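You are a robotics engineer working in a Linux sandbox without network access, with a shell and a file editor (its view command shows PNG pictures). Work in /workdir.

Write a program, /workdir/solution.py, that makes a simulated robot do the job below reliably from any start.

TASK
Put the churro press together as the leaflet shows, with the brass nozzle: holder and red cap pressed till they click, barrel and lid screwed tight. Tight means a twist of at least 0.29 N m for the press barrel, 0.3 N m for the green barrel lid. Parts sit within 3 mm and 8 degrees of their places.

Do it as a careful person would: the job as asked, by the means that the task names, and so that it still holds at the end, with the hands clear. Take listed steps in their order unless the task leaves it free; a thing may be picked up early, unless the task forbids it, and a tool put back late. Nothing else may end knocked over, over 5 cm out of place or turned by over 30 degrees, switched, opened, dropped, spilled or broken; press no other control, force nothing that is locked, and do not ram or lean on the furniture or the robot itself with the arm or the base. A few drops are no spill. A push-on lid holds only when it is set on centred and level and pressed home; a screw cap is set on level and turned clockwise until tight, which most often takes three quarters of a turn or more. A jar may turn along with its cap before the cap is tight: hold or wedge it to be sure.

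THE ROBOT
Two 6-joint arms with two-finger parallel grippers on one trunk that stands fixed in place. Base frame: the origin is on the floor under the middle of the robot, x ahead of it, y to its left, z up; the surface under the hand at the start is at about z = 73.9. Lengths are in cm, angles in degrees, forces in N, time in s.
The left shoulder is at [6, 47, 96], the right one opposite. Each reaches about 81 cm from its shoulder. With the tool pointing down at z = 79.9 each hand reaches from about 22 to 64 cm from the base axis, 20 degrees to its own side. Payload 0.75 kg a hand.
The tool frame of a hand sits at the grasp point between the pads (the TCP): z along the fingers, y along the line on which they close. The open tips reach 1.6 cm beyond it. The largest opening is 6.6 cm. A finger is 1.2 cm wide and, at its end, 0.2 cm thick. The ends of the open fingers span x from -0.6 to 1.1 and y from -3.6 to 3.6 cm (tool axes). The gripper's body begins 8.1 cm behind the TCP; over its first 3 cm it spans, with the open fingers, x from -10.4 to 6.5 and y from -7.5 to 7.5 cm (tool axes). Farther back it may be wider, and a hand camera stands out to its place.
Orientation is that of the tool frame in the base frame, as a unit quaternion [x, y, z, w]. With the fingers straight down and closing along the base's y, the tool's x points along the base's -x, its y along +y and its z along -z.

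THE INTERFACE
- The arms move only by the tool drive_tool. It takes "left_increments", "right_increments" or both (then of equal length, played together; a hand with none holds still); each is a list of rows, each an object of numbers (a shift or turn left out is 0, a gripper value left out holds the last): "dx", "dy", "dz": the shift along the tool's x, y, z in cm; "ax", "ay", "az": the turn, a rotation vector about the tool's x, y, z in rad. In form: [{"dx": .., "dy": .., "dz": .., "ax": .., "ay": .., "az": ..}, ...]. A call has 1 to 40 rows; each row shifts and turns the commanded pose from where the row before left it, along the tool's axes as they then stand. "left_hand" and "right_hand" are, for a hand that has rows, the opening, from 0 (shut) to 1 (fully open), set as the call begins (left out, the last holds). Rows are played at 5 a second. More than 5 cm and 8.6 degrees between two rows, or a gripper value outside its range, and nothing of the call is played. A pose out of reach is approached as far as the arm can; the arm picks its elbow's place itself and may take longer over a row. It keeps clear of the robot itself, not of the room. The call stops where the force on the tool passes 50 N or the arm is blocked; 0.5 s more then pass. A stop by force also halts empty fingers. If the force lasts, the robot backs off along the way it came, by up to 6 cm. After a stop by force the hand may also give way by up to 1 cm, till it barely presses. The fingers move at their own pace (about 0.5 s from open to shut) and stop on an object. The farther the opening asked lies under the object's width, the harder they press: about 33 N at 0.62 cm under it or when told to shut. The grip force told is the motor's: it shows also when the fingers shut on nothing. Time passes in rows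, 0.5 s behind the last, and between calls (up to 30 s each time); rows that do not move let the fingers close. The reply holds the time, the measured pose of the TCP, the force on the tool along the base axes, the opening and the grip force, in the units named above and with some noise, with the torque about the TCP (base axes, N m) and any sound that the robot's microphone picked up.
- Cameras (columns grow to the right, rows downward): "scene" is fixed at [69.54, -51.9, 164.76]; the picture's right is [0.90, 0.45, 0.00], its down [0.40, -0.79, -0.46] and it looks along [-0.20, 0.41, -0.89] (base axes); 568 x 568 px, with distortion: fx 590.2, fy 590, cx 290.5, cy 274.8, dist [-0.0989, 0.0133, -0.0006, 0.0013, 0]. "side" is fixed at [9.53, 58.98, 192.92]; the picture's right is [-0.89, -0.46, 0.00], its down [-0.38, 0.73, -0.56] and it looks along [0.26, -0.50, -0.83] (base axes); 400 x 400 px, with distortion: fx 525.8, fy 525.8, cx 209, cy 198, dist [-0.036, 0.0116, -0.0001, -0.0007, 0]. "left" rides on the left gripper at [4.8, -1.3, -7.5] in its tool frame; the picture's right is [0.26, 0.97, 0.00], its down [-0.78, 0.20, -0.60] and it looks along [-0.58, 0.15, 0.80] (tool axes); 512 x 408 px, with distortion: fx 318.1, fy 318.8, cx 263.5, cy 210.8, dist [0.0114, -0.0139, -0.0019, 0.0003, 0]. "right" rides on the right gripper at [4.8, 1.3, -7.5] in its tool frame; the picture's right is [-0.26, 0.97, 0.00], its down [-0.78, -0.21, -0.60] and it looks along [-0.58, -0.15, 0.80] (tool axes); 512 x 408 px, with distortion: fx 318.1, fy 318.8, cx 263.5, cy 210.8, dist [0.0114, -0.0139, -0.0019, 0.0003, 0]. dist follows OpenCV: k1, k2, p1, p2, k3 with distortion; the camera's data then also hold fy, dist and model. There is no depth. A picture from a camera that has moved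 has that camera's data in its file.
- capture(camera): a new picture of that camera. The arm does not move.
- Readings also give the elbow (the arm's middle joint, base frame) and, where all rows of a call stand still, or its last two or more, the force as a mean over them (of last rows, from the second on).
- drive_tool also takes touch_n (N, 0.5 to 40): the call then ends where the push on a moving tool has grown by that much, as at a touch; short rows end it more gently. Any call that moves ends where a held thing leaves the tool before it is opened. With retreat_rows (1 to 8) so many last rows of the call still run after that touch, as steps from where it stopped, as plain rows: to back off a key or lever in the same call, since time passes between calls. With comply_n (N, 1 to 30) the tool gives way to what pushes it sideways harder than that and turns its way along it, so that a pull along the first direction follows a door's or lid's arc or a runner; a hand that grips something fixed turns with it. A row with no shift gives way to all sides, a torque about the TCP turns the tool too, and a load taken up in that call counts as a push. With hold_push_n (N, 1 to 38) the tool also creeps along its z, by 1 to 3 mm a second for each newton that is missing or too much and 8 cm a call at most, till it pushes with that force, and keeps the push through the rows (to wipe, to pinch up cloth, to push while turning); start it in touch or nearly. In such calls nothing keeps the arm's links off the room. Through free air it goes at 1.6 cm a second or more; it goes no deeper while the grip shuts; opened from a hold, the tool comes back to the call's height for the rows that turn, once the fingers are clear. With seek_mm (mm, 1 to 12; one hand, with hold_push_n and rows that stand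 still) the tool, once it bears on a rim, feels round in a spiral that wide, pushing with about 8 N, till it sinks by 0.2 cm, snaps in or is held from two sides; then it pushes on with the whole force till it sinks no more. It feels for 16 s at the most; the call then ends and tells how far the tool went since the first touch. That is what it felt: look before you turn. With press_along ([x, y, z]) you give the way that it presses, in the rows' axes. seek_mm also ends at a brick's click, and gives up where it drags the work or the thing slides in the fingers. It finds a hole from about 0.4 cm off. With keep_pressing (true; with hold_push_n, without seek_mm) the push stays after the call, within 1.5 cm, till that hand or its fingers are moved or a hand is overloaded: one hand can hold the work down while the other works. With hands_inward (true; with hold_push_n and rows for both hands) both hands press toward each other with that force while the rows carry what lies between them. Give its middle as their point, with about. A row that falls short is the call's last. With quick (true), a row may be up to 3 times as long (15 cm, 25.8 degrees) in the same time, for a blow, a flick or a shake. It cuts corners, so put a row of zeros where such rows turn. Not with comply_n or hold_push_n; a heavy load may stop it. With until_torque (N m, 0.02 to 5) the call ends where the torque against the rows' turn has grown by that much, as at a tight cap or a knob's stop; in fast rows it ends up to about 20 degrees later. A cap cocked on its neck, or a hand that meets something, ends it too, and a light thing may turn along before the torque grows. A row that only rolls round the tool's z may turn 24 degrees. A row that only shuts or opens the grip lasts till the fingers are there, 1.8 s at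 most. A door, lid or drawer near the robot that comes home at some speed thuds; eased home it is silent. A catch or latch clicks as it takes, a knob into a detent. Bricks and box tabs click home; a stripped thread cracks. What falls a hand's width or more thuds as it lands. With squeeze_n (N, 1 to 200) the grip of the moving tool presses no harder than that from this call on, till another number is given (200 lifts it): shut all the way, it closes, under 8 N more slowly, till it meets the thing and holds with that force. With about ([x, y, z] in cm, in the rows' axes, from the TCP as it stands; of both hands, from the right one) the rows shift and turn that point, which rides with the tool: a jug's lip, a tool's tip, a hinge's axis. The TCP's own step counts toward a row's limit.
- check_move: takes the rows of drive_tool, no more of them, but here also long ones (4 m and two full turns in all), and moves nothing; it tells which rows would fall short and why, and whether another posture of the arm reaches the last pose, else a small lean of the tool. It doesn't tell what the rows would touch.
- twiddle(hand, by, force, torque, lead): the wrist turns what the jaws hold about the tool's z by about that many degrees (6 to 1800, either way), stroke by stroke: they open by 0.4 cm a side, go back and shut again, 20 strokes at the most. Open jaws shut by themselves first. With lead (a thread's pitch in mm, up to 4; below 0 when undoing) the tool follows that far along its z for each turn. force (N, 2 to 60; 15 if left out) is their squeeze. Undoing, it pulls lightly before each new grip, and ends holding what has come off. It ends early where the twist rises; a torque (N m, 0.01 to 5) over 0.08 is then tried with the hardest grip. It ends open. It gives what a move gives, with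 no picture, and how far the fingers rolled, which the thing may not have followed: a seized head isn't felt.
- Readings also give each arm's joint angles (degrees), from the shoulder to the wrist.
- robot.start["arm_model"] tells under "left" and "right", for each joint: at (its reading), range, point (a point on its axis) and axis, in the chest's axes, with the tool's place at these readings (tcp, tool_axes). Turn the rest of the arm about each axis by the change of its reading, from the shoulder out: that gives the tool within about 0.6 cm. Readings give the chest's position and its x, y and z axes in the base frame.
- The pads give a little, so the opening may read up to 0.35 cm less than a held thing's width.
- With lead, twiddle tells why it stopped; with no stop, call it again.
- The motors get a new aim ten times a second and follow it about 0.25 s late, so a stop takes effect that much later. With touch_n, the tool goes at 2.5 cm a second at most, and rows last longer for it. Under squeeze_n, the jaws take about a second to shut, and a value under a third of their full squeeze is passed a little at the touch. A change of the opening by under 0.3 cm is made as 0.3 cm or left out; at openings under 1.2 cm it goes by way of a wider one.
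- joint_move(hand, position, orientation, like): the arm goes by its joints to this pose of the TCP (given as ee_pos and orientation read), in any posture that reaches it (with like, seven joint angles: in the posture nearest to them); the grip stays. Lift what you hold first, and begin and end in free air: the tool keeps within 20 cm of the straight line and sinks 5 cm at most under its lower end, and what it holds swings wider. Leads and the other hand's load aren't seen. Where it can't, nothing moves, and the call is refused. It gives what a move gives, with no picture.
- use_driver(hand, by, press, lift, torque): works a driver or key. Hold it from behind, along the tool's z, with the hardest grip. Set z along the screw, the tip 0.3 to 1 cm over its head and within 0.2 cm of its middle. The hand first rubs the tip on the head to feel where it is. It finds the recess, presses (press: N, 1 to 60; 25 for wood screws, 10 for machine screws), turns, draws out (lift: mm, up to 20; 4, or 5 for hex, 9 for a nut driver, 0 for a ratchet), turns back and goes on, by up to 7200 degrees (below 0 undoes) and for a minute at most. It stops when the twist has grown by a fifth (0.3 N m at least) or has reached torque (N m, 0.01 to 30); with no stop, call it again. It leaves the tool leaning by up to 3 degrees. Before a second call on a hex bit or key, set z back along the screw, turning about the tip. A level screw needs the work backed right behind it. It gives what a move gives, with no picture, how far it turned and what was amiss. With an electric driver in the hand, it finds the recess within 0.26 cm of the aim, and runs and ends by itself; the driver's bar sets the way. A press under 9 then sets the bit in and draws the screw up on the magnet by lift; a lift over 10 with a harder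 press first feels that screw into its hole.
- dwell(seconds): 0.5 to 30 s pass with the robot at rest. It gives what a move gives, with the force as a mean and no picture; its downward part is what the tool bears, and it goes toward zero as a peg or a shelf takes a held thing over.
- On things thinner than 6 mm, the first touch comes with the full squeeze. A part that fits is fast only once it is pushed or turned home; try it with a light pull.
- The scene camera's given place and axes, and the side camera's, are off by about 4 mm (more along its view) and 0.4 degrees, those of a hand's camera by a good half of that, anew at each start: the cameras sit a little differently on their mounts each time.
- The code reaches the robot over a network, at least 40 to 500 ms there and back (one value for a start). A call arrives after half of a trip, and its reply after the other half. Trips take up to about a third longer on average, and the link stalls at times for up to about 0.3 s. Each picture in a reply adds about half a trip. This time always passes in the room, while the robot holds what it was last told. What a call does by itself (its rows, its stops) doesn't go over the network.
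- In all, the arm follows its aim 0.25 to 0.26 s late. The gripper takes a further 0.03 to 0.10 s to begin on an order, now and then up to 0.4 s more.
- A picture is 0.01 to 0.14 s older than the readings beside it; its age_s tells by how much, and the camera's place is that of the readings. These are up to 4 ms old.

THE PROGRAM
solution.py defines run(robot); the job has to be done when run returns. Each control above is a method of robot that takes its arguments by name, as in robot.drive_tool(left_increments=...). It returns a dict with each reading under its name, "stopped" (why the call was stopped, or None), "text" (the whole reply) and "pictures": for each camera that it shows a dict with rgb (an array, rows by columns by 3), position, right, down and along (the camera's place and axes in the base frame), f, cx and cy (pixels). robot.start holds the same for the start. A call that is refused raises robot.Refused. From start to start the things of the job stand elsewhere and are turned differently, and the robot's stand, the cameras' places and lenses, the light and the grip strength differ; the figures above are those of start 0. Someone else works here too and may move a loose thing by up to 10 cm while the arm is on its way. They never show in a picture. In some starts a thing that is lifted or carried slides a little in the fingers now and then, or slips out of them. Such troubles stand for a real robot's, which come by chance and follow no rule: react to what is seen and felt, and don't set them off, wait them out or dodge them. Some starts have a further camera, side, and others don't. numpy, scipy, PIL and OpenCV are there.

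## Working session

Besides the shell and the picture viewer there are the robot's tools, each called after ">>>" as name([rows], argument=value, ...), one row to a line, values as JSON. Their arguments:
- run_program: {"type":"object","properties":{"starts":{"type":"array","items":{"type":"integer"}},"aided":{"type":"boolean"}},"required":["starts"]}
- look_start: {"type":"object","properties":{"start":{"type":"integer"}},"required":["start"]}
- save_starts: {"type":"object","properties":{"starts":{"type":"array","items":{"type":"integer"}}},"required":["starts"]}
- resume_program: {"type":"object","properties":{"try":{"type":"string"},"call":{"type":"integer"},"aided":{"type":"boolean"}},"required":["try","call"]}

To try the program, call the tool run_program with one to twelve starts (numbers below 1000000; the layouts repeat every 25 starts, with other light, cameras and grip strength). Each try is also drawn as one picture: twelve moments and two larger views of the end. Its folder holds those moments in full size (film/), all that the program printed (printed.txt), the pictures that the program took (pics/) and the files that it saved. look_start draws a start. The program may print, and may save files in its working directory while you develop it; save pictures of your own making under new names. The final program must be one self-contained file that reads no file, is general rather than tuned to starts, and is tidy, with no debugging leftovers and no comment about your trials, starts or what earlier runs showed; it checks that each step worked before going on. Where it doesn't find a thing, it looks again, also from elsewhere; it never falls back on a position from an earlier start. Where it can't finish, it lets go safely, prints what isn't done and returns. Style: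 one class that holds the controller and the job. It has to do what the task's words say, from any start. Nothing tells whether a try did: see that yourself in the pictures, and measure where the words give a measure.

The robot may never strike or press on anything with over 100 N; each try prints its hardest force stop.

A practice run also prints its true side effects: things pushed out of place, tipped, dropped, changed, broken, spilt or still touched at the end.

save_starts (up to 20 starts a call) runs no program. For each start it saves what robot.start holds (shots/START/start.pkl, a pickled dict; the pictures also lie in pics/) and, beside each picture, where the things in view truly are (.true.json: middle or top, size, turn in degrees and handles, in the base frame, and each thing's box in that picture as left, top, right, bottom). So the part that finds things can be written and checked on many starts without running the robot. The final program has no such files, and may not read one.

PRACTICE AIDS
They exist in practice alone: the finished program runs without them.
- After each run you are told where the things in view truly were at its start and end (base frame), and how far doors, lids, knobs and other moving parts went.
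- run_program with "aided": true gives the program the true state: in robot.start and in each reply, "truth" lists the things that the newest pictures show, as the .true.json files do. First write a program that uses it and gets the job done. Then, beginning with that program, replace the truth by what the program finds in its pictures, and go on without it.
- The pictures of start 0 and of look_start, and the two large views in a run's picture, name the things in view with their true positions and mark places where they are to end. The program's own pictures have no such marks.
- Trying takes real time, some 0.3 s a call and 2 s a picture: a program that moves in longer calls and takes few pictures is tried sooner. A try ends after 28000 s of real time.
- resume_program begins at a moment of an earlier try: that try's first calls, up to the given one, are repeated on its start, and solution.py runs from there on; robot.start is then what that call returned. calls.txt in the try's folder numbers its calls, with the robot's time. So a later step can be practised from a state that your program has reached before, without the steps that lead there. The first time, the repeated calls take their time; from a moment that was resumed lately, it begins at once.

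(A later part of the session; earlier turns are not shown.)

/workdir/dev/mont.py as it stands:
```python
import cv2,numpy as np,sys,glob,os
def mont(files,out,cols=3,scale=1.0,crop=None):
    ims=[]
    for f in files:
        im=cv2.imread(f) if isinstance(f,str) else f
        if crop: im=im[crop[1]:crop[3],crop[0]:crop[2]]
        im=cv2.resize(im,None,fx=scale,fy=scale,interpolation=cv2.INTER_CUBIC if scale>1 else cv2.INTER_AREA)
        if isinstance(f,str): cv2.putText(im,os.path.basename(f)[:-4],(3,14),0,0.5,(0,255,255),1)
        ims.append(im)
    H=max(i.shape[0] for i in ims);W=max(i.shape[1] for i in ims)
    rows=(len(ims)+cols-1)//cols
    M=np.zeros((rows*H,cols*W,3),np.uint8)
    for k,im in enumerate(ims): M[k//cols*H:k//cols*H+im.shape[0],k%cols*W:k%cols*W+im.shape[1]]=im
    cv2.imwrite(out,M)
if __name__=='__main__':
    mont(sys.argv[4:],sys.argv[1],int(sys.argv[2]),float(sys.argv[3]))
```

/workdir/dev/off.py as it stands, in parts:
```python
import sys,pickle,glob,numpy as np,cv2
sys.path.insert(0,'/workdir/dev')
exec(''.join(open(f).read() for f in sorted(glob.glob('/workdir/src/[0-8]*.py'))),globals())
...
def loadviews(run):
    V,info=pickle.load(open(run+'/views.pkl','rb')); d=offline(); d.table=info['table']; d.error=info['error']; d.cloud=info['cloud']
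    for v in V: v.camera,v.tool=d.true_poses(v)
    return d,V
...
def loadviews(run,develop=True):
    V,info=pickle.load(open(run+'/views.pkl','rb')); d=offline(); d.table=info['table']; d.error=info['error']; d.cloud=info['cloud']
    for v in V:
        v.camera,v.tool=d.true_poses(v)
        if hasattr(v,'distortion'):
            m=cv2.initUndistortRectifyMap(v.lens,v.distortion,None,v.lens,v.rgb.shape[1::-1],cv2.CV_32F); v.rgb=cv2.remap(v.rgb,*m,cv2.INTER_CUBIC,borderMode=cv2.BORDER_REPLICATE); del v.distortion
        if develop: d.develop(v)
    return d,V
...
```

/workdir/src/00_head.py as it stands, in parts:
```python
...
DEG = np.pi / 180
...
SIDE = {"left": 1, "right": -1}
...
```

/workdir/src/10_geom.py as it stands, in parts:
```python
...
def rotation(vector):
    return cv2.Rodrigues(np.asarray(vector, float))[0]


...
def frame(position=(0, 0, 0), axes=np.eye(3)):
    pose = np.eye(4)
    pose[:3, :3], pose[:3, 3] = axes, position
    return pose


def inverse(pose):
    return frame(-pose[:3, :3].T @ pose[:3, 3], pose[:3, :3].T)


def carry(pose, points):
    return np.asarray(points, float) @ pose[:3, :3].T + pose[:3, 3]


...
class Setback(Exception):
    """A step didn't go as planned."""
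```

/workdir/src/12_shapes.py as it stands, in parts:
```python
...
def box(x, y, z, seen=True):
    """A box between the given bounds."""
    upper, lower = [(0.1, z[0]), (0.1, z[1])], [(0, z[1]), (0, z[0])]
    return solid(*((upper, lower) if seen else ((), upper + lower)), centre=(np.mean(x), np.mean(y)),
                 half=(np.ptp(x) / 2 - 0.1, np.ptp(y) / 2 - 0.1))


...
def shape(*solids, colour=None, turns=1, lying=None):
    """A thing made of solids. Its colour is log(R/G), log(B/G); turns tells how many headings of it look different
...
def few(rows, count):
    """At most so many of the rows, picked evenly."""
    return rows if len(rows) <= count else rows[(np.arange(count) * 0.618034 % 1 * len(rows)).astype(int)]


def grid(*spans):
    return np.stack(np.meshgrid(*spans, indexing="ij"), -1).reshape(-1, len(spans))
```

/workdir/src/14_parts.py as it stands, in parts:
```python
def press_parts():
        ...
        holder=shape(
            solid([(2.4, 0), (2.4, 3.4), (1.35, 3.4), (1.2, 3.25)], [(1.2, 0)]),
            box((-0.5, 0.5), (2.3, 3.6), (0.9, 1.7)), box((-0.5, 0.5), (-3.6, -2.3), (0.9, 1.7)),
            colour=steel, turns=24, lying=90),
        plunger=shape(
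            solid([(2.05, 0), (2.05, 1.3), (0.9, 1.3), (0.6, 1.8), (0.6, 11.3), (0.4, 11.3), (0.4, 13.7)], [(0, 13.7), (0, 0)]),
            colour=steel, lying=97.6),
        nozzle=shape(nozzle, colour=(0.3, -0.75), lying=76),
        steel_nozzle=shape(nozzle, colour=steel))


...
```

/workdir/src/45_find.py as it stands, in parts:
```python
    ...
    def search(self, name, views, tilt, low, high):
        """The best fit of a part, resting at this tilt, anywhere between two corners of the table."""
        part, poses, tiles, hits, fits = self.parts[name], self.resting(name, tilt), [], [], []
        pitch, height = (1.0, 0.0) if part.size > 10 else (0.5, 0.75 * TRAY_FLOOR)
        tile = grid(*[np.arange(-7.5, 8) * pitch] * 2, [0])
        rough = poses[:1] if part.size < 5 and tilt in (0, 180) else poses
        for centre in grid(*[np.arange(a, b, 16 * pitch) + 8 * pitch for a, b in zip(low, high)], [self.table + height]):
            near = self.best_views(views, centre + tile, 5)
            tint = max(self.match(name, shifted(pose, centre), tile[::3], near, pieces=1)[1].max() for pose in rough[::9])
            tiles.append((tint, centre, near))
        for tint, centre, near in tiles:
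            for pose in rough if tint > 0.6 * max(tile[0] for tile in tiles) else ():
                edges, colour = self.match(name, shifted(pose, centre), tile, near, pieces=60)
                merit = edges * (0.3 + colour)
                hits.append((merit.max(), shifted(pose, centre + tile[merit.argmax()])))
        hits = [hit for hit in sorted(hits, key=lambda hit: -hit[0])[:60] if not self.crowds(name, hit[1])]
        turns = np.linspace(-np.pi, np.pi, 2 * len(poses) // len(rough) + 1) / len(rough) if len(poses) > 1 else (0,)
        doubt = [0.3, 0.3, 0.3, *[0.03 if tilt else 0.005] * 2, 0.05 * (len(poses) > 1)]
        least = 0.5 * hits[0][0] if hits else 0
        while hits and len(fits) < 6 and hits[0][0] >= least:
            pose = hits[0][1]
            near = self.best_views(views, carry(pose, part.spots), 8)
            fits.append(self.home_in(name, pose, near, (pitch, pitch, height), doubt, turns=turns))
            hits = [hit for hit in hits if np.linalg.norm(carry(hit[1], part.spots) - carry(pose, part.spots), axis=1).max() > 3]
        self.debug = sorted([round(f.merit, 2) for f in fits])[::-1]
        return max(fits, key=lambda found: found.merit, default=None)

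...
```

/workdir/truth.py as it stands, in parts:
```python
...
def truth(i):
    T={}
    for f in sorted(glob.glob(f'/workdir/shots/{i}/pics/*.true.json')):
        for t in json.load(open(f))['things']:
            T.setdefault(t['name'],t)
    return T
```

View /workdir/start0/pics/000_scene.png

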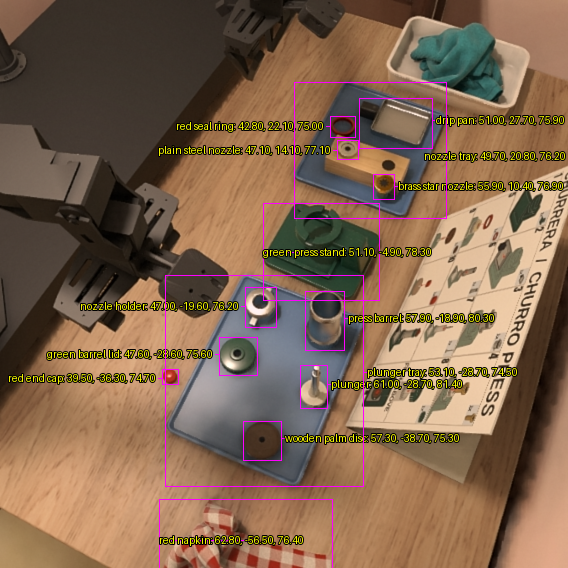

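```bash
cd /workdir && ls pics | head -80; ls runs/012_start1 runs/011_start0; cat truth.py; cat dev/e8.py dev/e9.py dev/e7.py | head -120; cat shots/0/*.true.json 2>/dev/null | head -5; ls shots/0 shots/0/pics
```

```text
a.png
b.png
leaf.png
m0.png
m1.png
m2.png
runs/011_start0:
calls.txt
dev.txt
film.png
printed.txt
solution.py
views.pkl

runs/012_start1:
calls.txt
ck_42.pkl
dev.txt
film.png
printed.txt
solution.py
views.pkl
import json,glob
def truth(i):
    T={}
    for f in sorted(glob.glob(f'/workdir/shots/{i}/pics/*.true.json')):
        for t in json.load(open(f))['things']:
            T.setdefault(t['name'],t)
    return T
def experiment(d):
    d.restore('/workdir/runs/010_start0/ck_98.pkl')
    t=d.table
    def see(h,target,dist,axes,tag,via=True):
        G=d.viewpoint(h,np.array(target),dist,axes)
        if via: d.move(h,shifted(d.tool(h),max(0,t+22-d.tool(h)[2,3])*Z),shifted(G,max(0,t+22-G[2,3])*Z),G)
        else: d.move(h,G)
        d.tag=tag; d.look(h)
    for name,h,dz,yaw,lean in(('lid','right',.5,0,0),('disc','right',.9,10,0),('end cap','right',.9,0,0),('press barrel','right',4,28,22),('plunger','right',4,20,22),('brass','left',2.2,-20,20),('seal','left',1.15,0,0)):
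      try:
        o=OTHER[h]; s=SIDE[h]
        for k in range(3):
            c=np.array(d.truth['plunger']['centre']) if name=='plunger' else d.T(name)[0]
            G=frame(c+dz*Z,tool_axes(yaw*DEG,lean*DEG)); up=shifted(G,[-5,0,max(t+24-G[2,3],8)])
            d.move(h,up,shifted(G,-4*G[:3,2]+2*Z)); d.settle(h,shifted(G,-4*G[:3,2]+2*Z),.15); d.tag=name+' above'; d.look(h)
            c2=np.array(d.truth['plunger']['centre']) if name=='plunger' else d.T(name)[0]
            if np.linalg.norm(c-c2)<.3: break
            d.p('moved',c,c2)
        d.move(h,G,speed=3); d.settle(h,G,.1,tries=3); w=d.grip(h,0,3 if name=='seal' else 200,8); d.p(name,'width',w,d.state[h+'_grip_force'])
        d.move(h,shifted(G,3*Z),speed=5); d.move(h,shifted(up,4*Z),speed=12)
        C=np.array([33,0,t+(33 if dz==4 else 27)])
        H=frame(C,tool_axes(0,lean*DEG,0)); d.move(h,H,speed=12); d.tag=name+' held'; d.look(h); d.p(d.tool(h)[:3,3],d.T(name) if name!='plunger' else d.truth['plunger'])
        see(o,C-dz*Z,25 if dz==4 else 16,tool_axes(s*90*DEG,62*DEG),name+' side',False)
        d.move(h,frame(C,rotation(-s*X*60*DEG)@H[:3,:3]),speed=12); 
        see(o,C+rotation(-s*X*60*DEG)@(-Z*(2*dz+1 if dz==4 else dz)),17,tool_axes(s*90*DEG,62*DEG),name+' under',False)
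        d.park(o); d.move(h,H,shifted(up,4*Z),shifted(G,3*Z),speed=12); d.move(h,shifted(G,.1*Z),speed=2); d.grip(h,6.6); d.move(h,shifted(G,-4*G[:3,2]+2*Z),up); d.park(h)
      except Setback as e:
        d.p(name,e); d.grip(h,6.6); d.move(h,shifted(d.tool(h),[-2,0,10])); d.park(h)
def experiment(d):
    d.tag='survey'; d.survey(); d.p(d.table,len(d.cloud)); d.checkpoint()
def experiment(d):
    d.restore('/workdir/runs/009_start0/ck_72.pkl')
    for h in HANDS: d.lag[h][:]=np.stack([np.zeros(6), FRICTION_BAND], 1); d.lag_doubt[h][:,0,0]=1e-4
    t=d.table
    S=d.T('stand')[0]*[1,1,0]+t*Z
    def see(h,target,dist,axes,tag,via=True):
        G=d.viewpoint(h,np.array(target),dist,axes)
        if via: d.move(h,shifted(d.tool(h),max(0,t+22-d.tool(h)[2,3])*Z),shifted(G,max(0,t+22-G[2,3])*Z),G)
        else: d.move(h,G)
        d.tag=tag; d.look(h)
    see('right',S+4*Z,24,tool_axes(90*DEG,45*DEG),'stand')
    see('right',S+4*Z,22,tool_axes(30*DEG,10*DEG),'stand')
    see('right',S+8*Z-X,15,tool_axes(60*DEG,-15*DEG),'stand')
    see('right',S+1*Z-4*X,22,tool_axes(0*DEG,0*DEG),'stand')
    see('right',[17,-25,t+3],25,tool_axes(150*DEG,0*DEG),'platform')
    see('right',[17,-25,t+3],25,tool_axes(110*DEG,10*DEG),'platform')
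    d.move('right',shifted(d.tool('right'),8*Z)); d.park('right')
    see('left',S+4*Z,26,tool_axes(-90*DEG,45*DEG),'stand')
    see('left',S+4*Z,22,tool_axes(-50*DEG,25*DEG),'stand')
    P=d.T('pan')[0]
    see('left',P,17,tool_axes(0,-20*DEG),'pan'); see('left',P,22,tool_axes(-90*DEG,30*DEG),'pan'); see('left',P,20,tool_axes(0,25*DEG),'pan')
    d.move('left',shifted(d.tool('left'),15*Z)); d.park('left'); d.checkpoint()
    for name,h,dz,yaw,lean in(('holder','right',1.6,90,0),('lid','right',.5,0,0),('disc','right',.8,10,0),('end cap','right',.9,0,0),('press barrel','right',4,28,22),('plunger','right',4,20,22),('brass','left',2.2,-20,20),('seal','left',1.1,0,0)):
        o=OTHER[h]; s=SIDE[h]
        c=np.array(d.truth['plunger']['centre']) if name=='plunger' else d.T(name)[0]
        G=frame(c+dz*Z,tool_axes(yaw*DEG,lean*DEG)); up=shifted(G,[-5,0,max(t+24-G[2,3],8)])
        d.move(h,up,shifted(G,-4*G[:3,2]+2*Z)); d.settle(h,shifted(G,-4*G[:3,2]+2*Z),.15); d.tag=name+' above'; d.look(h)
        d.move(h,G,speed=3); d.settle(h,G,.1); w=d.grip(h,0,3 if name=='seal' else 200,8); d.p(name,'width',w,d.state[h+'_grip_force'])
        d.move(h,shifted(G,3*Z),speed=5); d.move(h,shifted(up,4*Z),speed=12)
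        C=np.array([33,0,t+(33 if dz==4 else 27)])
        H=frame(C,tool_axes(0,lean*DEG,0)); d.move(h,H,speed=12); d.tag=name+' held'; d.look(h); d.p(d.tool(h)[:3,3],d.T(name) if name!='plunger' else d.truth['plunger'])
        see(o,C-dz*Z,25 if dz==4 else 16,tool_axes(s*90*DEG,62*DEG),name+' side',False)
        d.move(h,frame(C,rotation(-s*X*60*DEG)@H[:3,:3]),speed=12); 
        see(o,C+rotation(-s*X*60*DEG)@(-Z*(2*dz+1 if dz==4 else dz)),17,tool_axes(s*90*DEG,62*DEG),name+' under',False)
        d.park(o); d.move(h,H,shifted(up,4*Z),shifted(G,3*Z),speed=12); d.move(h,shifted(G,.1*Z),speed=2); d.grip(h,6.6); d.move(h,shifted(G,-4*G[:3,2]+2*Z),up); d.park(h)
shots/0:
pics
start.pkl

shots/0/pics:
000_left.json
000_left.png
000_left.true.json
000_right.json
000_right.png
000_right.true.json
000_scene.json
000_scene.png
000_scene.true.json
000_side.json
000_side.png
000_side.true.json
```

View /workdir/pics/leaf.png

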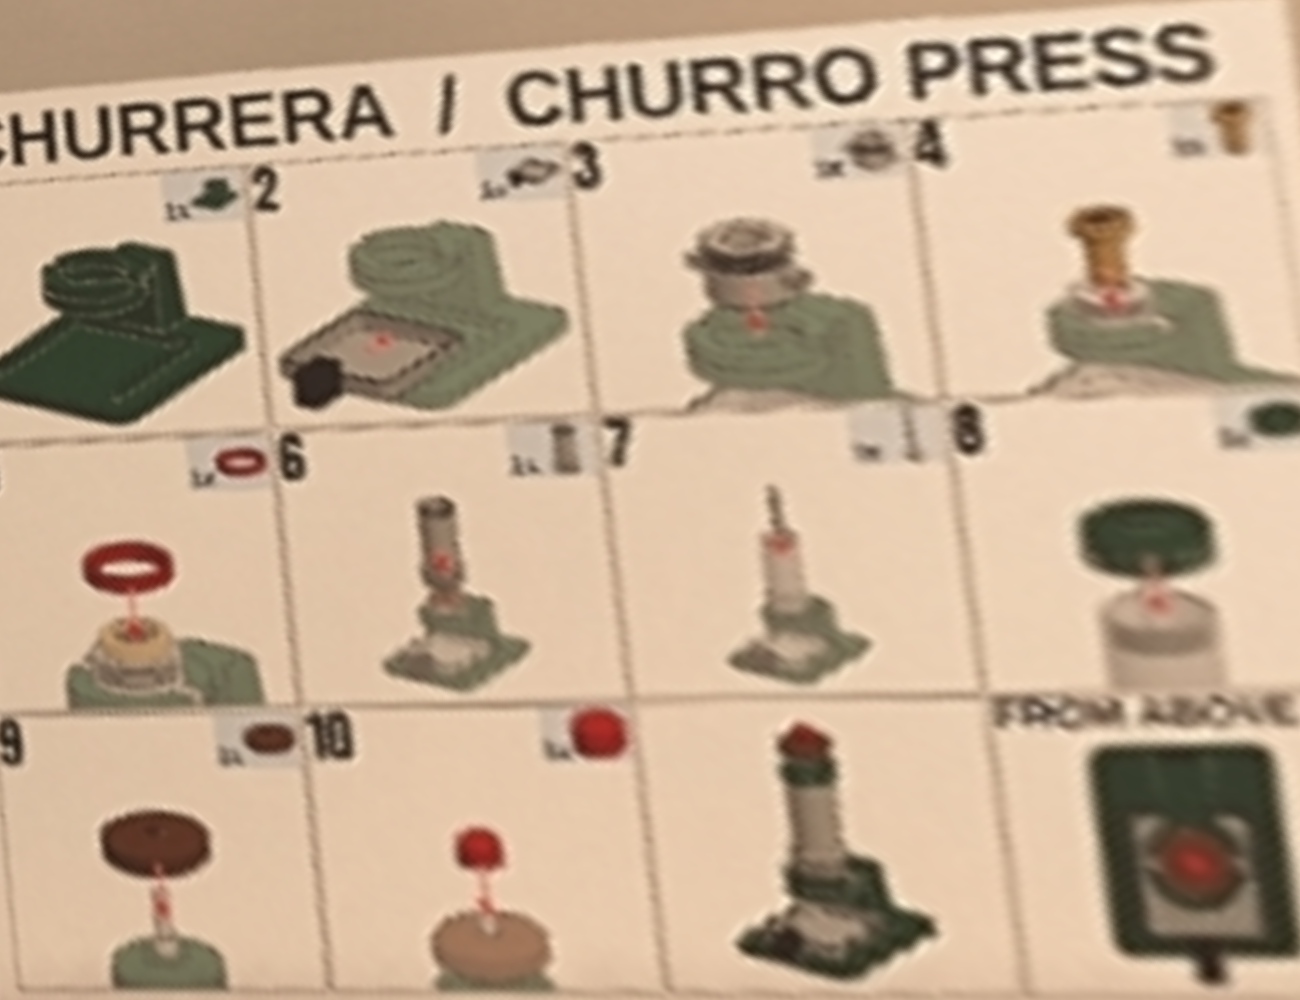

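```bash
cd /workdir && python3 -c "
from truth import truth
import json
T=truth(0)
for k,v in T.items(): print(json.dumps(v)[:330])
print()
for i in range(25):
    T=truth(i)
    def f(n):
        t=T.get(n)
        return '%4.0f %4.0f %4.0f'%(t['centre'][0],t['centre'][1],t['yaw']) if t else '     -        '
    def g(n):
        t=T.get(n)
        return '%3.0f %3.0f'%(t['centre'][0],t['centre'][1]) if t else '   -   '
    print('%2d'%i,'S',f('green press stand'),'|pan',f('drip pan'),'|noz',g('brass star nozzle'),'|seal',g('red seal ring'),'|hol',f('nozzle holder'),'|bar',f('press barrel'),T['press barrel']['tilt'],'|plu',g('plunger'),'|lid',g('green barrel lid'),'|disc',g('wooden palm disc'),'|cap',g('red end cap'))
"
```

```text
{"name": "green press stand", "centre": [51.1, -4.9, 78.3], "size": [14.0, 17.0, 8.7], "yaw": -89.0, "tilt": 0, "foot_top_z": [73.9, 82.6], "box": [72, 78, 208, 243]}
{"name": "drip pan", "centre": [51.0, 27.7, 75.9], "size": [9.0, 13.6, 2.8], "yaw": -87.0, "tilt": 0, "foot_top_z": [74.5, 77.3], "box": [339, 196, 389, 265]}
{"name": "brass star nozzle", "centre": [55.9, 10.4, 76.9], "size": [3.6, 3.6, 4.7], "yaw": -100.0, "tilt": 6, "foot_top_z": [74.4, 79.5], "box": [237, 216, 266, 253]}
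{"name": "red seal ring", "centre": [42.8, 22.1, 75.0], "size": [4.7, 4.7, 0.9], "yaw": -87.0, "tilt": 0, "foot_top_z": [74.5, 75.4], "box": [356, 137, 398, 176]}
{"name": "plunger", "centre": [61.0, -28.7, 81.4], "size": [4.1, 4.1, 13.7], "yaw": -77.0, "tilt": 0, "foot_top_z": [74.5, 88.2]}
{"name": "wooden palm disc", "centre": [57.3, -38.7, 75.3], "size": [5.6, 5.6, 1.6], "yaw": -110.0, "tilt": 0, "foot_top_z": [74.5, 76.1]}
{"name": "nozzle holder", "centre": [47.0, -19.6, 76.2], "size": [7.2, 4.8, 3.4], "yaw": -86.0, "tilt": 0, "foot_top_z": [74.5, 77.9], "box": [-3, 73, 30, 102]}
{"name": "press barrel", "centre": [57.9, -18.9, 80.3], "size": [5.7, 5.7, 11.5], "yaw": -86.0, "tilt": 0, "foot_top_z": [74.5, 86.0], "box": [-3, 220, 17, 238]}
{"name": "green barrel lid", "centre": [47.6, -28.6, 75.6], "size": [5.8, 5.8, 2.1], "yaw": -86.0, "tilt": 0, "foot_top_z": [74.5, 76.6]}
{"name": "red end cap", "centre": [39.5, -36.3, 74.7], "size": [2.2, 2.2, 1.6], "yaw": -8.0, "tilt": 0, "foot_top_z": [73.9, 75.5]}
{"name": "plain steel nozzle", "centre": [47.1, 14.1, 77.1], "size": [3.6, 3.6, 4.7], "yaw": -87.0, "tilt": 0, "foot_top_z": [74.7, 79.4], "box": [289, 173, 322, 204]}
{"name": "nozzle tray", "centre": [49.7, 20.8, 76.2], "size": [27.0, 22.0, 4.6], "yaw": -87.0, "tilt": 0, "foot_top_z": [73.9, 78.5], "box": [228, 93, 483, 273]}
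{"name": "plunger tray", "centre": [53.1, -28.7, 74.5], "size": [29.0, 22.0, 1.2], "yaw": -86.0, "tilt": 0, "foot_top_z": [73.9, 75.1], "box": [-3, 39, 51, 220]}
{"name": "red napkin", "centre": [62.8, -56.5, 76.4], "corners": [[74.4, -61.3, 74.0], [73.3, -48.4, 74.0], [54.4, -49.7, 74.9], [53.8, -62.2, 75.3]], "top_z": 81.9, "own_corners": [[54.2, -50.7, 74.0], [55.4, -61.0, 74.0], [63.2, -66.1, 71.8], [73.3, -48.4, 74.0]], "lies_open": 0.29}

 0 S   51   -5  -89 |pan   51   28  -87 |noz  56  10 |seal  43  22 |hol   47  -20  -86 |bar   58  -19  -86 0 |plu  61 -29 |lid  48 -29 |disc  57 -39 |cap  40 -36
 1 S   50   19  -78 |pan   49   49  -85 |noz  54  32 |seal  41  43 |hol   44    3    6 |bar   56    3  -86 0 |plu  60  -8 |lid  48  -7 |disc  56 -17 |cap  44 -14
 2 S   41    2  -82 |pan   54   35  -88 |noz  60  18 |seal  45  30 |hol   48  -12  -88 |bar   59  -11  -88 0 |plu  61 -19 |lid  47 -24 |disc  60 -30 |cap  42 -34
 3 S   55   -1   78 |pan   57   30  -93 |noz  60  16 |seal  48  25 |hol   45  -16 -111 |bar   58  -15  -32 89 |plu  58 -22 |lid  47 -28 |disc  55 -36 |cap  39 -30
 4 S   48    0  -95 |pan   54   32  -94 |noz  52  24 |seal  45  27 |hol   43  -13 -131 |bar   54  -15  -94 0 |plu  56 -26 |lid  45 -23 |disc  48 -32 |cap  42 -35
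 5 S   55   -2  -87 |pan   51   30  -91 |noz  40  13 |seal  42  25 |hol   50  -18   34 |bar   61  -16  -84 0 |plu  62 -24 |lid  54 -37 |disc  64 -32 |cap  43 -26
 6 S   52   -1  -95 |pan   52   30  -87 |noz  58  22 |seal  44  24 |hol   48  -18  -10 |bar   57  -17  -87 0 |plu  58 -26 |lid  47 -27 |disc  56 -36 |cap  40 -36
 7 S   50   10  -92 |pan   50   42 -176 |noz  52  30 |seal  40  44 |hol   43   -5  -88 |bar   54   -5  -88 0 |plu  54 -14 |lid  44 -14 |disc  50 -25 |cap  40 -21
 8 S   48    4   73 |pan   59   34  -96 |noz  62  25 |seal  50  30 |hol   49  -12  -95 |bar   61  -14 -143 89 |plu  59 -22 |lid  50 -21 |disc  54 -30 |cap  40 -22
 9 S   54   -5  -85 |pan   54   26  -88 |noz  43  27 |seal  46  21 |hol   48  -22  -87 |bar   59  -22  -87 0 |plu  58 -31 |lid  49 -31 |disc  57 -43 |cap  51 -38
10 S   51    1  -85 |pan   53   32  -98 |noz  40  20 |seal  44  28 |hol   45  -13   64 |bar   53  -16  -48 92 |plu  56 -26 |lid  44 -23 |disc  50 -34 |cap  40 -30
11 S   52    3  -92 |pan   56   35  -92 |noz  44  14 |seal  47  30 |hol   46  -10  -11 |bar   58  -12  -92 0 |plu  60 -20 |lid  47 -20 |disc  51 -30 |cap  44 -27
12 S   51    2  -87 |pan   51   35  -87 |noz  55  14 |seal  43  30 |hol   45  -10 -163 |bar   57  -11  -87 0 |plu  53 -19 |lid  47 -28 |disc  56 -29 |cap  39 -16
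13 S   46    4 -103 |pan   59   32    0 |noz  59  21 |seal  48  37 |hol   49  -14  -89 |bar   62  -14  147 89 |plu  63 -22 |lid  50 -25 |disc  63 -32 |cap  41 -18
14 S   50   -7  -89 |pan   50   26  -89 |noz  58  14 |seal  42  20 |hol   41  -20  -64 |bar   52  -22 -170 92 |plu  52 -32 |lid  42 -32 |disc  55 -40 |cap  46 -42
15 S   54   -8   95 |pan   60   23  -98 |noz  61  10 |seal  50  20 |hol   48  -23  -94 |bar   59  -24  -94 0 |plu  55 -33 |lid  47 -32 |disc  52 -43 |cap  43 -38
16 S   56   -2  -85 |pan   58   30  -90 |noz  60  22 |seal  49  25 |hol   51  -17  -91 |bar   62  -17  -91 0 |plu  64 -24 |lid  52 -27 |disc  62 -32 |cap  47 -34
17 S   49    6  -84 |pan   50   37  -91 |noz  54  19 |seal  41  32 |hol   45  -10   89 |bar   56  -11 -141 92 |plu  56 -18 |lid  46 -20 |disc  56 -26 |cap  40 -26
18 S   45   -1   97 |pan   53   30  -86 |noz  44  15 |seal  45  24 |hol   51  -19    8 |bar   60  -16  -85 0 |plu  64 -24 |lid  50 -26 |disc  58 -37 |cap  44 -36
19 S   50   14  -90 |pan   55   44  -87 |noz  62  26 |seal  46  38 |hol   48   -4  -87 |bar   59   -3  -87 0 |plu  62 -10 |lid  49 -20 |disc  60 -21 |cap  41 -17
20 S   55   -0  -81 |pan   53   29  -84 |noz  62  15 |seal  45  23 |hol   53  -16   46 |bar   61  -17  -84 0 |plu  58 -25 |lid  54 -34 |disc  64 -33 |cap  44 -36
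21 S   54    3  -94 |pan   52   36  -90 |noz  38  17 |seal  44  31 |hol   45  -11  -90 |bar   56  -14  -56 92 |plu  53 -22 |lid  44 -22 |disc  55 -31 |cap  38 -34
22 S   49   13  -81 |pan   49   44  -88 |noz  57  31 |seal  40  39 |hol   42   -3   53 |bar   53   -8 -120 92 |plu  54 -14 |lid  46 -16 |disc  58 -20 |cap  44 -26
23 S   52    7  -93 |pan   52   37  -88 |noz  60  26 |seal  44  32 |hol   50  -11   -8 |bar   59  -10  -87 0 |plu  57 -18 |lid  49 -19 |disc  62 -26 |cap  41 -28
24 S   52   11 -100 |pan   59   40  -98 |noz  64  22 |seal  50  36 |hol   46   -7  -93 |bar   57   -8  -93 0 |plu  56 -17 |lid  45 -16 |disc  54 -28 |cap  42 -26
```

```bash
cd /workdir && cat dev/e5.py dev/e6.py; for r in 007 008 009; do echo == $r; cat runs/${r}_start0/dev.txt runs/${r}_start0/printed.txt 2>/dev/null | cut -c1-220 | tail -22; done
```

```text
def experiment(d):
    d.survey(); d.p('table',d.table,d.truth['green press stand']['foot_top_z'],{h:np.r_[e[:6]/DEG,e[6:9]] for h,e in d.error.items()},len(d.cloud)); d.checkpoint()
    h='right'
    c,yaw,_=d.T('stand'); yaw+=np.pi/2; S=frame([c[0],c[1],d.table],rotation(Z*yaw))
    p=carry(S,np.array([-1,0,7.9])+3.15*heading(-45*DEG))
    G=frame(p,tool_axes(yaw+45*DEG,20*DEG))
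    d.move(h,shifted(G,14*Z)); d.grip(h,3.2); d.move(h,shifted(G,-5*G[:3,2]),G,speed=6); d.settle(h,G); d.look(h); d.p(d.F(h))
    d.p('grip',d.grip(h,0,wait=5),d.state['right_grip_force'],d.T('stand'),d.F(h)); d.checkpoint()
    for z in(.5,1,2,3): d.move(h,shifted(G,z*Z),speed=2); d.p(z,d.miss(h,shifted(G,z*Z)),d.T('stand'),d.F(h))
    d.look(h)
    G2=shifted(G,-17*X)
    d.move(h,shifted(G2,3*Z),speed=6); d.p(d.T('stand'),d.F(h))
    d.move(h,G2,speed=2); d.p(d.T('stand'),d.F(h))
    d.grip(h,3.2); d.move(h,shifted(G2,-4*G[:3,2]),shifted(G2,14*Z)); d.grip(h,6.6); d.p(d.T('stand')); d.checkpoint()
def experiment(d):
    d.restore('/workdir/runs/008_start0/ck_50.pkl'); h='right'
    G=d.tool(h)
    for x in np.arange(1,19,1.):
        H=shifted(G,-x*X+.5*Z); 
        s=d.follow(h,d.line(h,H,1.5)); d.lag[h][:]=np.stack([np.zeros(6), FRICTION_BAND], 1)
        d.p(x,d.miss(h,H),d.T('stand')[0],d.T('stand')[1]/DEG,*d.F(h),d.joints(h)/DEG)
        if s: break
    G=d.tool(h)
    d.move(h,G)
    d.grip(h,3.2); d.move(h,shifted(G,-4*G[:3,2]),shifted(G,14*Z)); d.grip(h,6.6); d.p(d.T('stand')); d.checkpoint()
== 007
[44 94s] table 74.16 [73.9, 82.6] {'left': array([ 0.33, -1.  ,  0.77, -1.77, -0.17, -0.62, -0.63, -0.22,  0.2 ]), 'right': array([-1.05, -0.9 ,  0.7 ,  2.62,  1.19,  0.37, -0.2 , -0.02,  0.21])} 1065
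[44 94s] CHECKPOINT 
[51 106s] [[1.6, 1.1, 0.9, 0.7, 1.0, 1.3], [3.4, 4.0, 0.5, 0.0, -0.6, -0.8]]
[58 118s] [[0.9, 0.2, 1.4, 0.7, 0.6, 0.6], [2.3, -0.0, -0.6, 0.6, -0.8, 0.6]]
[65 130s] [[2.5, 0.5, 0.8, 0.4, 0.5, 1.4], [0.2, 1.0, -1.0, 0.0, 0.1, 0.3]]
[72 140s] [[1.1, 0.5, 0.1, 0.6, 0.4, 1.6], [-1.3, -0.4, -0.4, 1.2, 1.0, 2.3]]
[79 150s] [[1.7, 1.8, 1.7, 1.0, 1.7, 1.0], [-0.7, 1.0, -0.2, -0.5, 0.0, -1.1]]
[86 162s] [[3.3, 2.7, 3.1, 0.9, 0.3, 1.0], [-0.0, -1.6, -0.7, 1.4, -0.3, -0.8]]
[93 172s] [[2.6, 1.0, 1.7, 1.2, 0.6, 1.1], [-0.5, 2.4, -1.0, -0.7, 0.8, 0.1]]
[100 183s] [[1.1, 1.5, 0.6, 0.4, 0.4, 0.6], [0.5, 0.3, 0.1, 0.1, 0.2, -0.4]]
[107 192s] [[2.5, 1.4, 1.0, 0.9, 0.1, 0.9], [0.5, -1.3, -0.6, 0.5, 0.1, 0.4]]
[114 202s] [[0.4, 1.2, 0.4, 0.6, 0.8, 0.3], [0.8, 0.5, -2.3, -1.2, 0.5, 3.0]]
[114 202s] [[-0.16 -1.11  0.3   0.81 -0.21 -0.48]
 [ 0.33  0.8   0.52  0.16  0.09  0.36]]
== 008
[56 114s]    >> drive_tool {} ['stops so far: 1, the hardest at 50 N', 'stopped in row 4 (right hand): the force on the tool passed its limit at 50 N (the readings are from after the stop); the commanded pose is now the 
[56 114s] Traceback (most recent call last):
  File "solution.py", line 480, in run
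    try: experiment(d)
         ~~~~~~~~~~^^^
  File "solution.py", line 494, in experiment
    d.move(h,shifted(G2,3*Z),speed=6); d.p(d.T('stand'),d.F(h))
    ~~~~~~^^^^^^^^^^^^^^^^^^^^^^^^^^^
  File "solution.py", line 272, in move
    raise Setback(f"the {hand} arm stopped: {stopped}")
<run_path>.Setback: the right arm stopped: stopped in row 4 (right hand): the force on the tool passed its limit at 50 N (the readings are from after the stop); the commanded pose is now the measured one

Traceback (most recent call last):
  File "solution.py", line 480, in run
    try: experiment(d)
         ~~~~~~~~~~^^^
  File "solution.py", line 494, in experiment
    d.move(h,shifted(G2,3*Z),speed=6); d.p(d.T('stand'),d.F(h))
    ~~~~~~^^^^^^^^^^^^^^^^^^^^^^^^^^^
  File "solution.py", line 272, in move
    raise Setback(f"the {hand} arm stopped: {stopped}")
<run_path>.Setback: the right arm stopped: stopped in row 4 (right hand): the force on the tool passed its limit at 50 N (the readings are from after the stop); the commanded pose is now the measured one
== 009
[51 107s] 1.0 [-0.76  0.22  0.5 ] [51.  -5.  78.3] -90.0 [20.2 15.8 -1.4] [0.05 0.08 0.17] [41.7 47.5 65.  -0.4 45.7 -6.4]
[52 109s] 2.0 [-1.25  0.62  0.53] [50.5 -5.3 78.3] -91.0 [21.5 15.9  0.2] [-0.19  0.01 -0.12] [41.9 46.1 67.5 -1.2 44.5 -5.6]
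[53 112s] 3.0 [-1.61  1.03  0.53] [49.9 -5.7 78.3] -91.0 [22.5 14.5 -0.3] [ 0.12 -0.15 -0.09] [42.  44.6 70.6 -1.3 42.9 -4.4]
[54 115s] 4.0 [-1.81  1.44  0.54] [49.1 -6.1 78.3] -91.0 [21.9 13.   0.2] [ 0.07 -0.25 -0.13] [42.3 43.1 73.4 -1.6 41.9 -4.1]
[55 118s] 5.0 [-2.17  1.77  0.54] [48.5 -6.4 78.3] -91.0 [21.6 11.2 -0.3] [-0.31  0.12 -0.18] [42.7 41.8 76.  -2.2 40.6 -2.6]
[56 121s] 6.0 [-2.44  2.03  0.51] [47.8 -6.7 78.3] -91.0 [22.8 10.8 -0.3] [-0.32  0.1  -0.21] [43.1 40.4 78.5 -3.1 39.4 -1.7]
[57 125s] 7.0 [-2.81  2.26  0.52] [47.2 -6.9 78.3] -92.0 [20.8  7.3 -1.8] [ 0.2  -0.42 -0.06] [43.5 39.5 80.3 -3.5 38.9 -0.5]
[58 129s] 8.0 [-2.99  2.45  0.53] [46.3 -7.1 78.3] -91.0 [19.5  6.4 -1.3] [ 0.14 -0.58 -0.13] [44.  38.2 82.8 -3.7 37.6  0.1]
[59 133s] 9.0 [-2.96  2.59  0.49] [45.4 -7.2 78.3] -92.0 [20.6  6.2 -0.4] [-0.41 -0.33 -0.39] [44.8 36.8 85.3 -4.5 36.5  2.1]
[60 137s] 10.0 [-3.24  2.65  0.47] [44.6 -7.3 78.3] -92.0 [19.2  5.2 -1.3] [ 0.27 -0.37 -0.06] [45.3 35.9 87.1 -4.9 35.8  2.8]
[61 142s] 11.0 [-3.49  2.76  0.46] [43.9 -7.4 78.3] -92.0 [19.7  2.7 -1.2] [-0.04 -0.09 -0.06] [46.  34.8 89.  -6.  34.7  4.8]
[62 146s] 12.0 [-3.58  2.81  0.47] [43.  -7.4 78.3] -92.0 [21.3  3.7 -1.1] [-0.18 -0.13 -0.19] [46.8 33.8 91.  -6.7 33.9  5.9]
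[63 151s] 13.0 [-3.69  2.88  0.48] [42.1 -7.5 78.3] -92.0 [21.9  4.1 -0.2] [-0.14 -0.21 -0.03] [47.6 32.7 93.  -7.5 32.9  8. ]
[64 156s] 14.0 [-3.41  2.81  0.47] [40.8 -7.4 78.3] -92.0 [20.   6.2  0.4] [-0.35 -0.11 -0.19] [48.8 31.7 94.7 -8.2 33.   9.2]
[65 160s] 15.0 [-3.56  2.84  0.46] [40.  -7.5 78.3] -92.0 [20.9  4.1 -0.2] [-0.13 -0.07 -0.05] [49.6 30.7 96.7 -8.7 31.7 10.6]
[66 165s] 16.0 [-3.63  2.75  0.45] [39.1 -7.4 78.3] -92.0 [19.7  4.2  0.1] [-0.11 -0.19 -0.04] [50.6 29.9 98.2 -9.5 31.2 12.9]
[67 169s] 17.0 [-3.66  2.73  0.44] [38.1 -7.3 78.3] -92.0 [19.5  3.3  0.3] [-0.25 -0.09 -0.22] [ 51.7  29.1  99.5 -10.4  31.   14.2]
[68 174s] 18.0 [-3.88  2.71  0.43] [37.3 -7.3 78.3] -92.0 [20.4  1.2 -0.2] [ 0.04 -0.03  0.03] [ 52.6  28.3 101.1 -11.7  30.1  16.3]
[72 181s] (array([37.3, -7.3, 78.3]), -1.6057029118347832, 0)
[72 181s] CHECKPOINT 
```

```bash
cd /workdir && python3 - <<'E'
import re
p='src/45_find.py'; s=open(p).read()
s=s.replace("        self.debug = sorted([round(f.merit, 2) for f in fits])[::-1]\n","")
s+='''
    def find_leaflet(self):
        """The leaflet is the leaning plane that holds most of the features high over the table."""
        points = self.cloud[(self.cloud[:, 2] > self.table + 3) & (self.cloud[:, 2] < self.table + 28) & (self.cloud[:, 0] > 58)]
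        planes = []
        for yaw in np.arange(-40, 40, 0.5) * DEG:
            pose = frame(self.table * Z, rotation(Z * yaw) @ rotation(Y * 20 * DEG))
            local = carry(inverse(pose), points)
            on_plane = np.abs(local[:, 0] - few(local, 100)[:, :1]) < 0.3
            planes += [(pose, local[max(on_plane, key=np.sum)])] if len(points) else []
        pose, local = max(planes, key=lambda plane: len(plane[1]), default=(None, ()))
        if len(local) < 15:
            raise Setback("the leaflet isn't to be seen")
        self.things["leaflet"] = pose @ frame([np.median(local[:, 0]), np.percentile(local[:, 1], (1, 99)).mean(), 0])
        return local
'''
open(p,'w').write(s)
p='src/14_parts.py'; s=open(p).read()
s=s.replace("        steel_nozzle=shape(nozzle, colour=steel))","""        steel_nozzle=shape(nozzle, colour=steel),
        leaflet=shape(box((-0.3, 12), (-25, 25), (-5, 29))),
        platform=shape(box((-20, 17.5), (-60, 60), (0, 8.5))))""")
s+='''

def hand_balls(hand, opening):
    """Rows of x, y, z and radius, in the tool's frame, that cover the fingers, the palm, the camera and the wrist."""
    fingers = np.array([(1 - s) * ((1 - t) * c[i] + t * c[i + 2]) + s * ((1 - t) * c[i + 4] + t * c[i + 6])
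                        for c in finger_corners(opening) for i in (0, 1)
                        for s in np.linspace(0, 1, 8) ** 1.5 for t in (0, 0.5, 1)])
    return np.vstack([np.c_[fingers, np.zeros(len(fingers))],
                      grid([-2.2, 1.4], np.array([-1, 1]) * (opening / 2 + 1.4), [-6.7], [1.3]),
                      grid([-2.5, 0, 2.5], np.linspace(-6.5, 6.5, 7), [-9.2], [1.2]),
                      grid([-9, -7, -5], [-2, 0, 2], [-9.6, -12], [1.5]),
                      grid([0], [0], [-14, -17, -20], [4.5]), [[4.8, -1.3 * SIDE[hand], -8.3, 2.8]]])
'''
open(p,'w').write(s)
E
mkdir -p ck; cat > dev/mkthings.py <<'E'
exec(open('/workdir/dev/off.py').read())
for s in sys.argv[1:]:
    d,V=loadviews(f'runs/012_start{s}'); V=V[:18]; T=V[-1].truth
    L=d.find_leaflet(); P=d.things['leaflet']
    lt=[t for n,t in T.items() if 'leaf' in n]
    print(s,len(L),P[:3,3],np.arctan2(P[1,0],P[0,0])/DEG,np.ptp(np.percentile(L[:,1],(1,99))),[(t['centre'],t['size'],t['yaw']) for t in lt],flush=True)
    for n in list(d.parts)[:-2]:
        y=d.things['stand'][1,3] if n!='stand' else 0
        lo,hi=((36,-14),(62,26)) if n=='stand' else ((35,y+4),(67,y+44)) if n in('left_tray','pan','seal','nozzle','steel_nozzle') else ((35,y-44),(67,y-4))
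        F=[d.search(n,V,tilt,lo,hi) for tilt in ((0,92.5) if n=='barrel' else (0,))]
        d.things[n]=max([f for f in F if f],key=lambda f:f.merit).pose
    d.things['platform']=frame(d.table*Z)
    pickle.dump(d.things,open(f'ck/things{s}.pkl','wb'))
E
export OMP_NUM_THREADS=1 OPENBLAS_NUM_THREADS=1; (python3 dev/mkthings.py 1 3 7 8 10 & python3 dev/mkthings.py 11 13 14 15 22; wait)
```

```text
11 345 [62.94  5.73 51.94] 5.0 36.45739240750075 [([79.1, 7.1, 88.2], [42.0, 19.3, 26.5], -85.0)]
1 247 [61.3  19.68 50.89] 5.5 32.23114292744619 [([75.9, 24.7, 87.0], [42.0, 19.3, 26.5], -89.0)]
3 316 [63.11  4.5  51.29] 0.0 38.148814354894945 [([79.7, 3.7, 87.6], [42.0, 19.3, 26.5], -90.0)]
13 344 [66.67  0.72 49.68] 6.0 32.584801180997566 [([81.4, 1.5, 87.2], [42.0, 19.3, 26.5], -93.0)]
14 286 [ 57.66 -15.16  53.33] 0.9999999999999998 37.56089275582424 [([73.3, -15.8, 87.6], [42.0, 19.3, 26.5], -89.0)]
7 293 [58.26  8.7  53.04] 1.5 37.54631550739941 [([74.1, 9.0, 87.5], [42.0, 19.3, 26.5], -88.0)]
15 265 [65.92 -4.85 49.73] -2.5 34.78969750543813 [([82.6, -4.8, 87.0], [42.0, 19.3, 26.5], -92.0)]
8 330 [67.2   2.17 50.19] 3.0 31.482438328456315 []
22 346 [60.54 17.62 53.08] -1.5 38.17737623872144 [([76.7, 16.4, 88.2], [42.0, 19.3, 26.5], -91.0)]
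10 405 [61.52  6.85 52.31] 3.0 38.203652552130144 [([77.8, 7.1, 88.1], [42.0, 19.3, 26.5], -87.0)]
```

```bash
cd /workdir && cat > /tmp/a.py <<'E'
exec(open('/workdir/dev/off.py').read())
from truth import truth
for s in (1,13):
    d,V=loadviews(f'runs/012_start{s}',False); 
    print([[(t['centre'],t['yaw']) for n,t in v.truth.items() if 'leaf' in n] for v in V[:18:3]], [(n,t['centre'],t['yaw']) for n,t in truth(s).items() if 'leaf' in n])
    c=d.cloud; c=c[(c[:,2]>d.table+3)&(c[:,0]>60)]
    im=np.full((500,500,3),255,np.uint8)
    for p in c: cv2.circle(im,(int(250-p[1]*6),int(400-(p[0]-(p[2]-d.table)*np.tan(20*DEG)-60)*18)),1,(0,0,0),-1)
    cv2.imwrite(f'/tmp/l{s}.png',im)
cv2.imwrite('/tmp/v.png',V[5].rgb[...,::-1])
E
PYTHONPATH=. python3 /tmp/a.py; python3 dev/mont.py pics/a.png 3 0.7 /tmp/l1.png /tmp/l13.png /tmp/v.png
```

```text
Traceback (most recent call last):
  File "/tmp/a.py", line 1, in <module>
    exec(open('/workdir/dev/off.py').read())
    ~~~~^^^^^^^^^^^^^^^^^^^^^^^^^^^^^^^^^^^^
  File "<string>", line 1, in <module>
ModuleNotFoundError: No module named 'cv2'
[ WARN:0@0.007] global loadsave.cpp:275 findDecoder imread_('/tmp/l1.png'): can't open/read file: check file path/integrity
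Traceback (most recent call last):
  File "/workdir/dev/mont.py", line 16, in <module>
    mont(sys.argv[4:],sys.argv[1],int(sys.argv[2]),float(sys.argv[3]))
    ~~~~^^^^^^^^^^^^^^^^^^^^^^^^^^^^^^^^^^^^^^^^^^^^^^^^^^^^^^^^^^^^^^
  File "/workdir/dev/mont.py", line 7, in mont
    im=cv2.resize(im,None,fx=scale,fy=scale,interpolation=cv2.INTER_CUBIC if scale>1 else cv2.INTER_AREA)
cv2.error: OpenCV(4.12.0) /io/opencv/modules/imgproc/src/resize.cpp:4208: error: (-215:Assertion failed) !ssize.empty() in function 'resize'
```

View /workdir/pics/a.png

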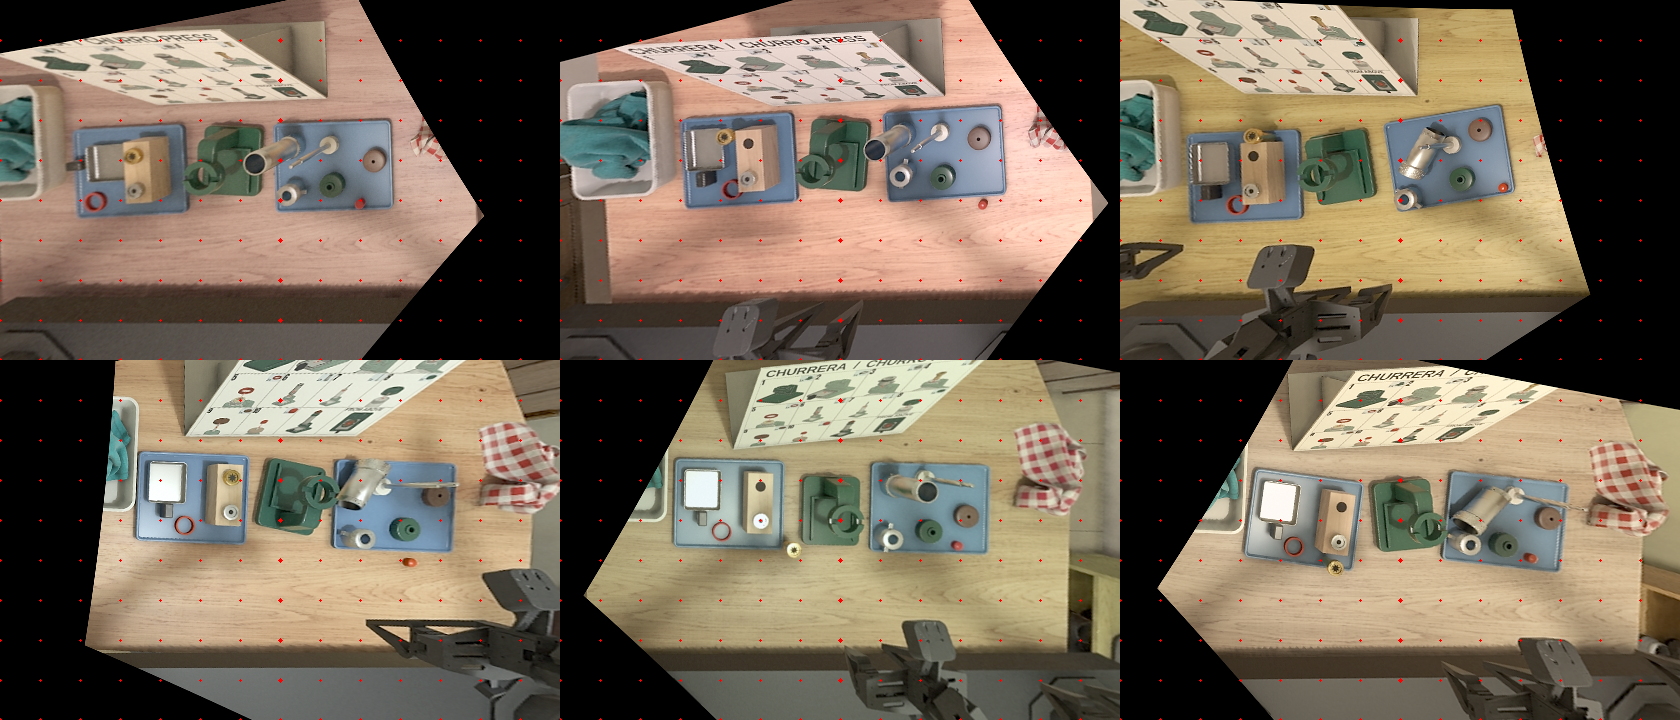

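```bash
cd /workdir && sed -i "s#sys.path.insert(0,'/workdir/dev')#sys.path[:0]=['/workdir/dev','/workdir']#" dev/off.py && python3 /tmp/a.py; python3 dev/mont.py pics/a.png 3 0.7 /tmp/l1.png /tmp/l13.png /tmp/v.png
```

```text
[[([75.9, 24.7, 87.0], -89.0)], [([75.9, 24.7, 87.0], -89.0)], [([75.9, 24.7, 87.0], -89.0)], [([75.9, 24.7, 87.0], -89.0)], [([75.9, 24.7, 87.0], -89.0)], [([75.9, 24.7, 87.0], -89.0)]] [('churro press leaflet', [75.9, 24.7, 87.0], -89.0)]
[[], [], [], [([81.4, 1.5, 87.2], -93.0)], [([81.4, 1.5, 87.2], -93.0)], [([81.4, 1.5, 87.2], -93.0)]] []
```

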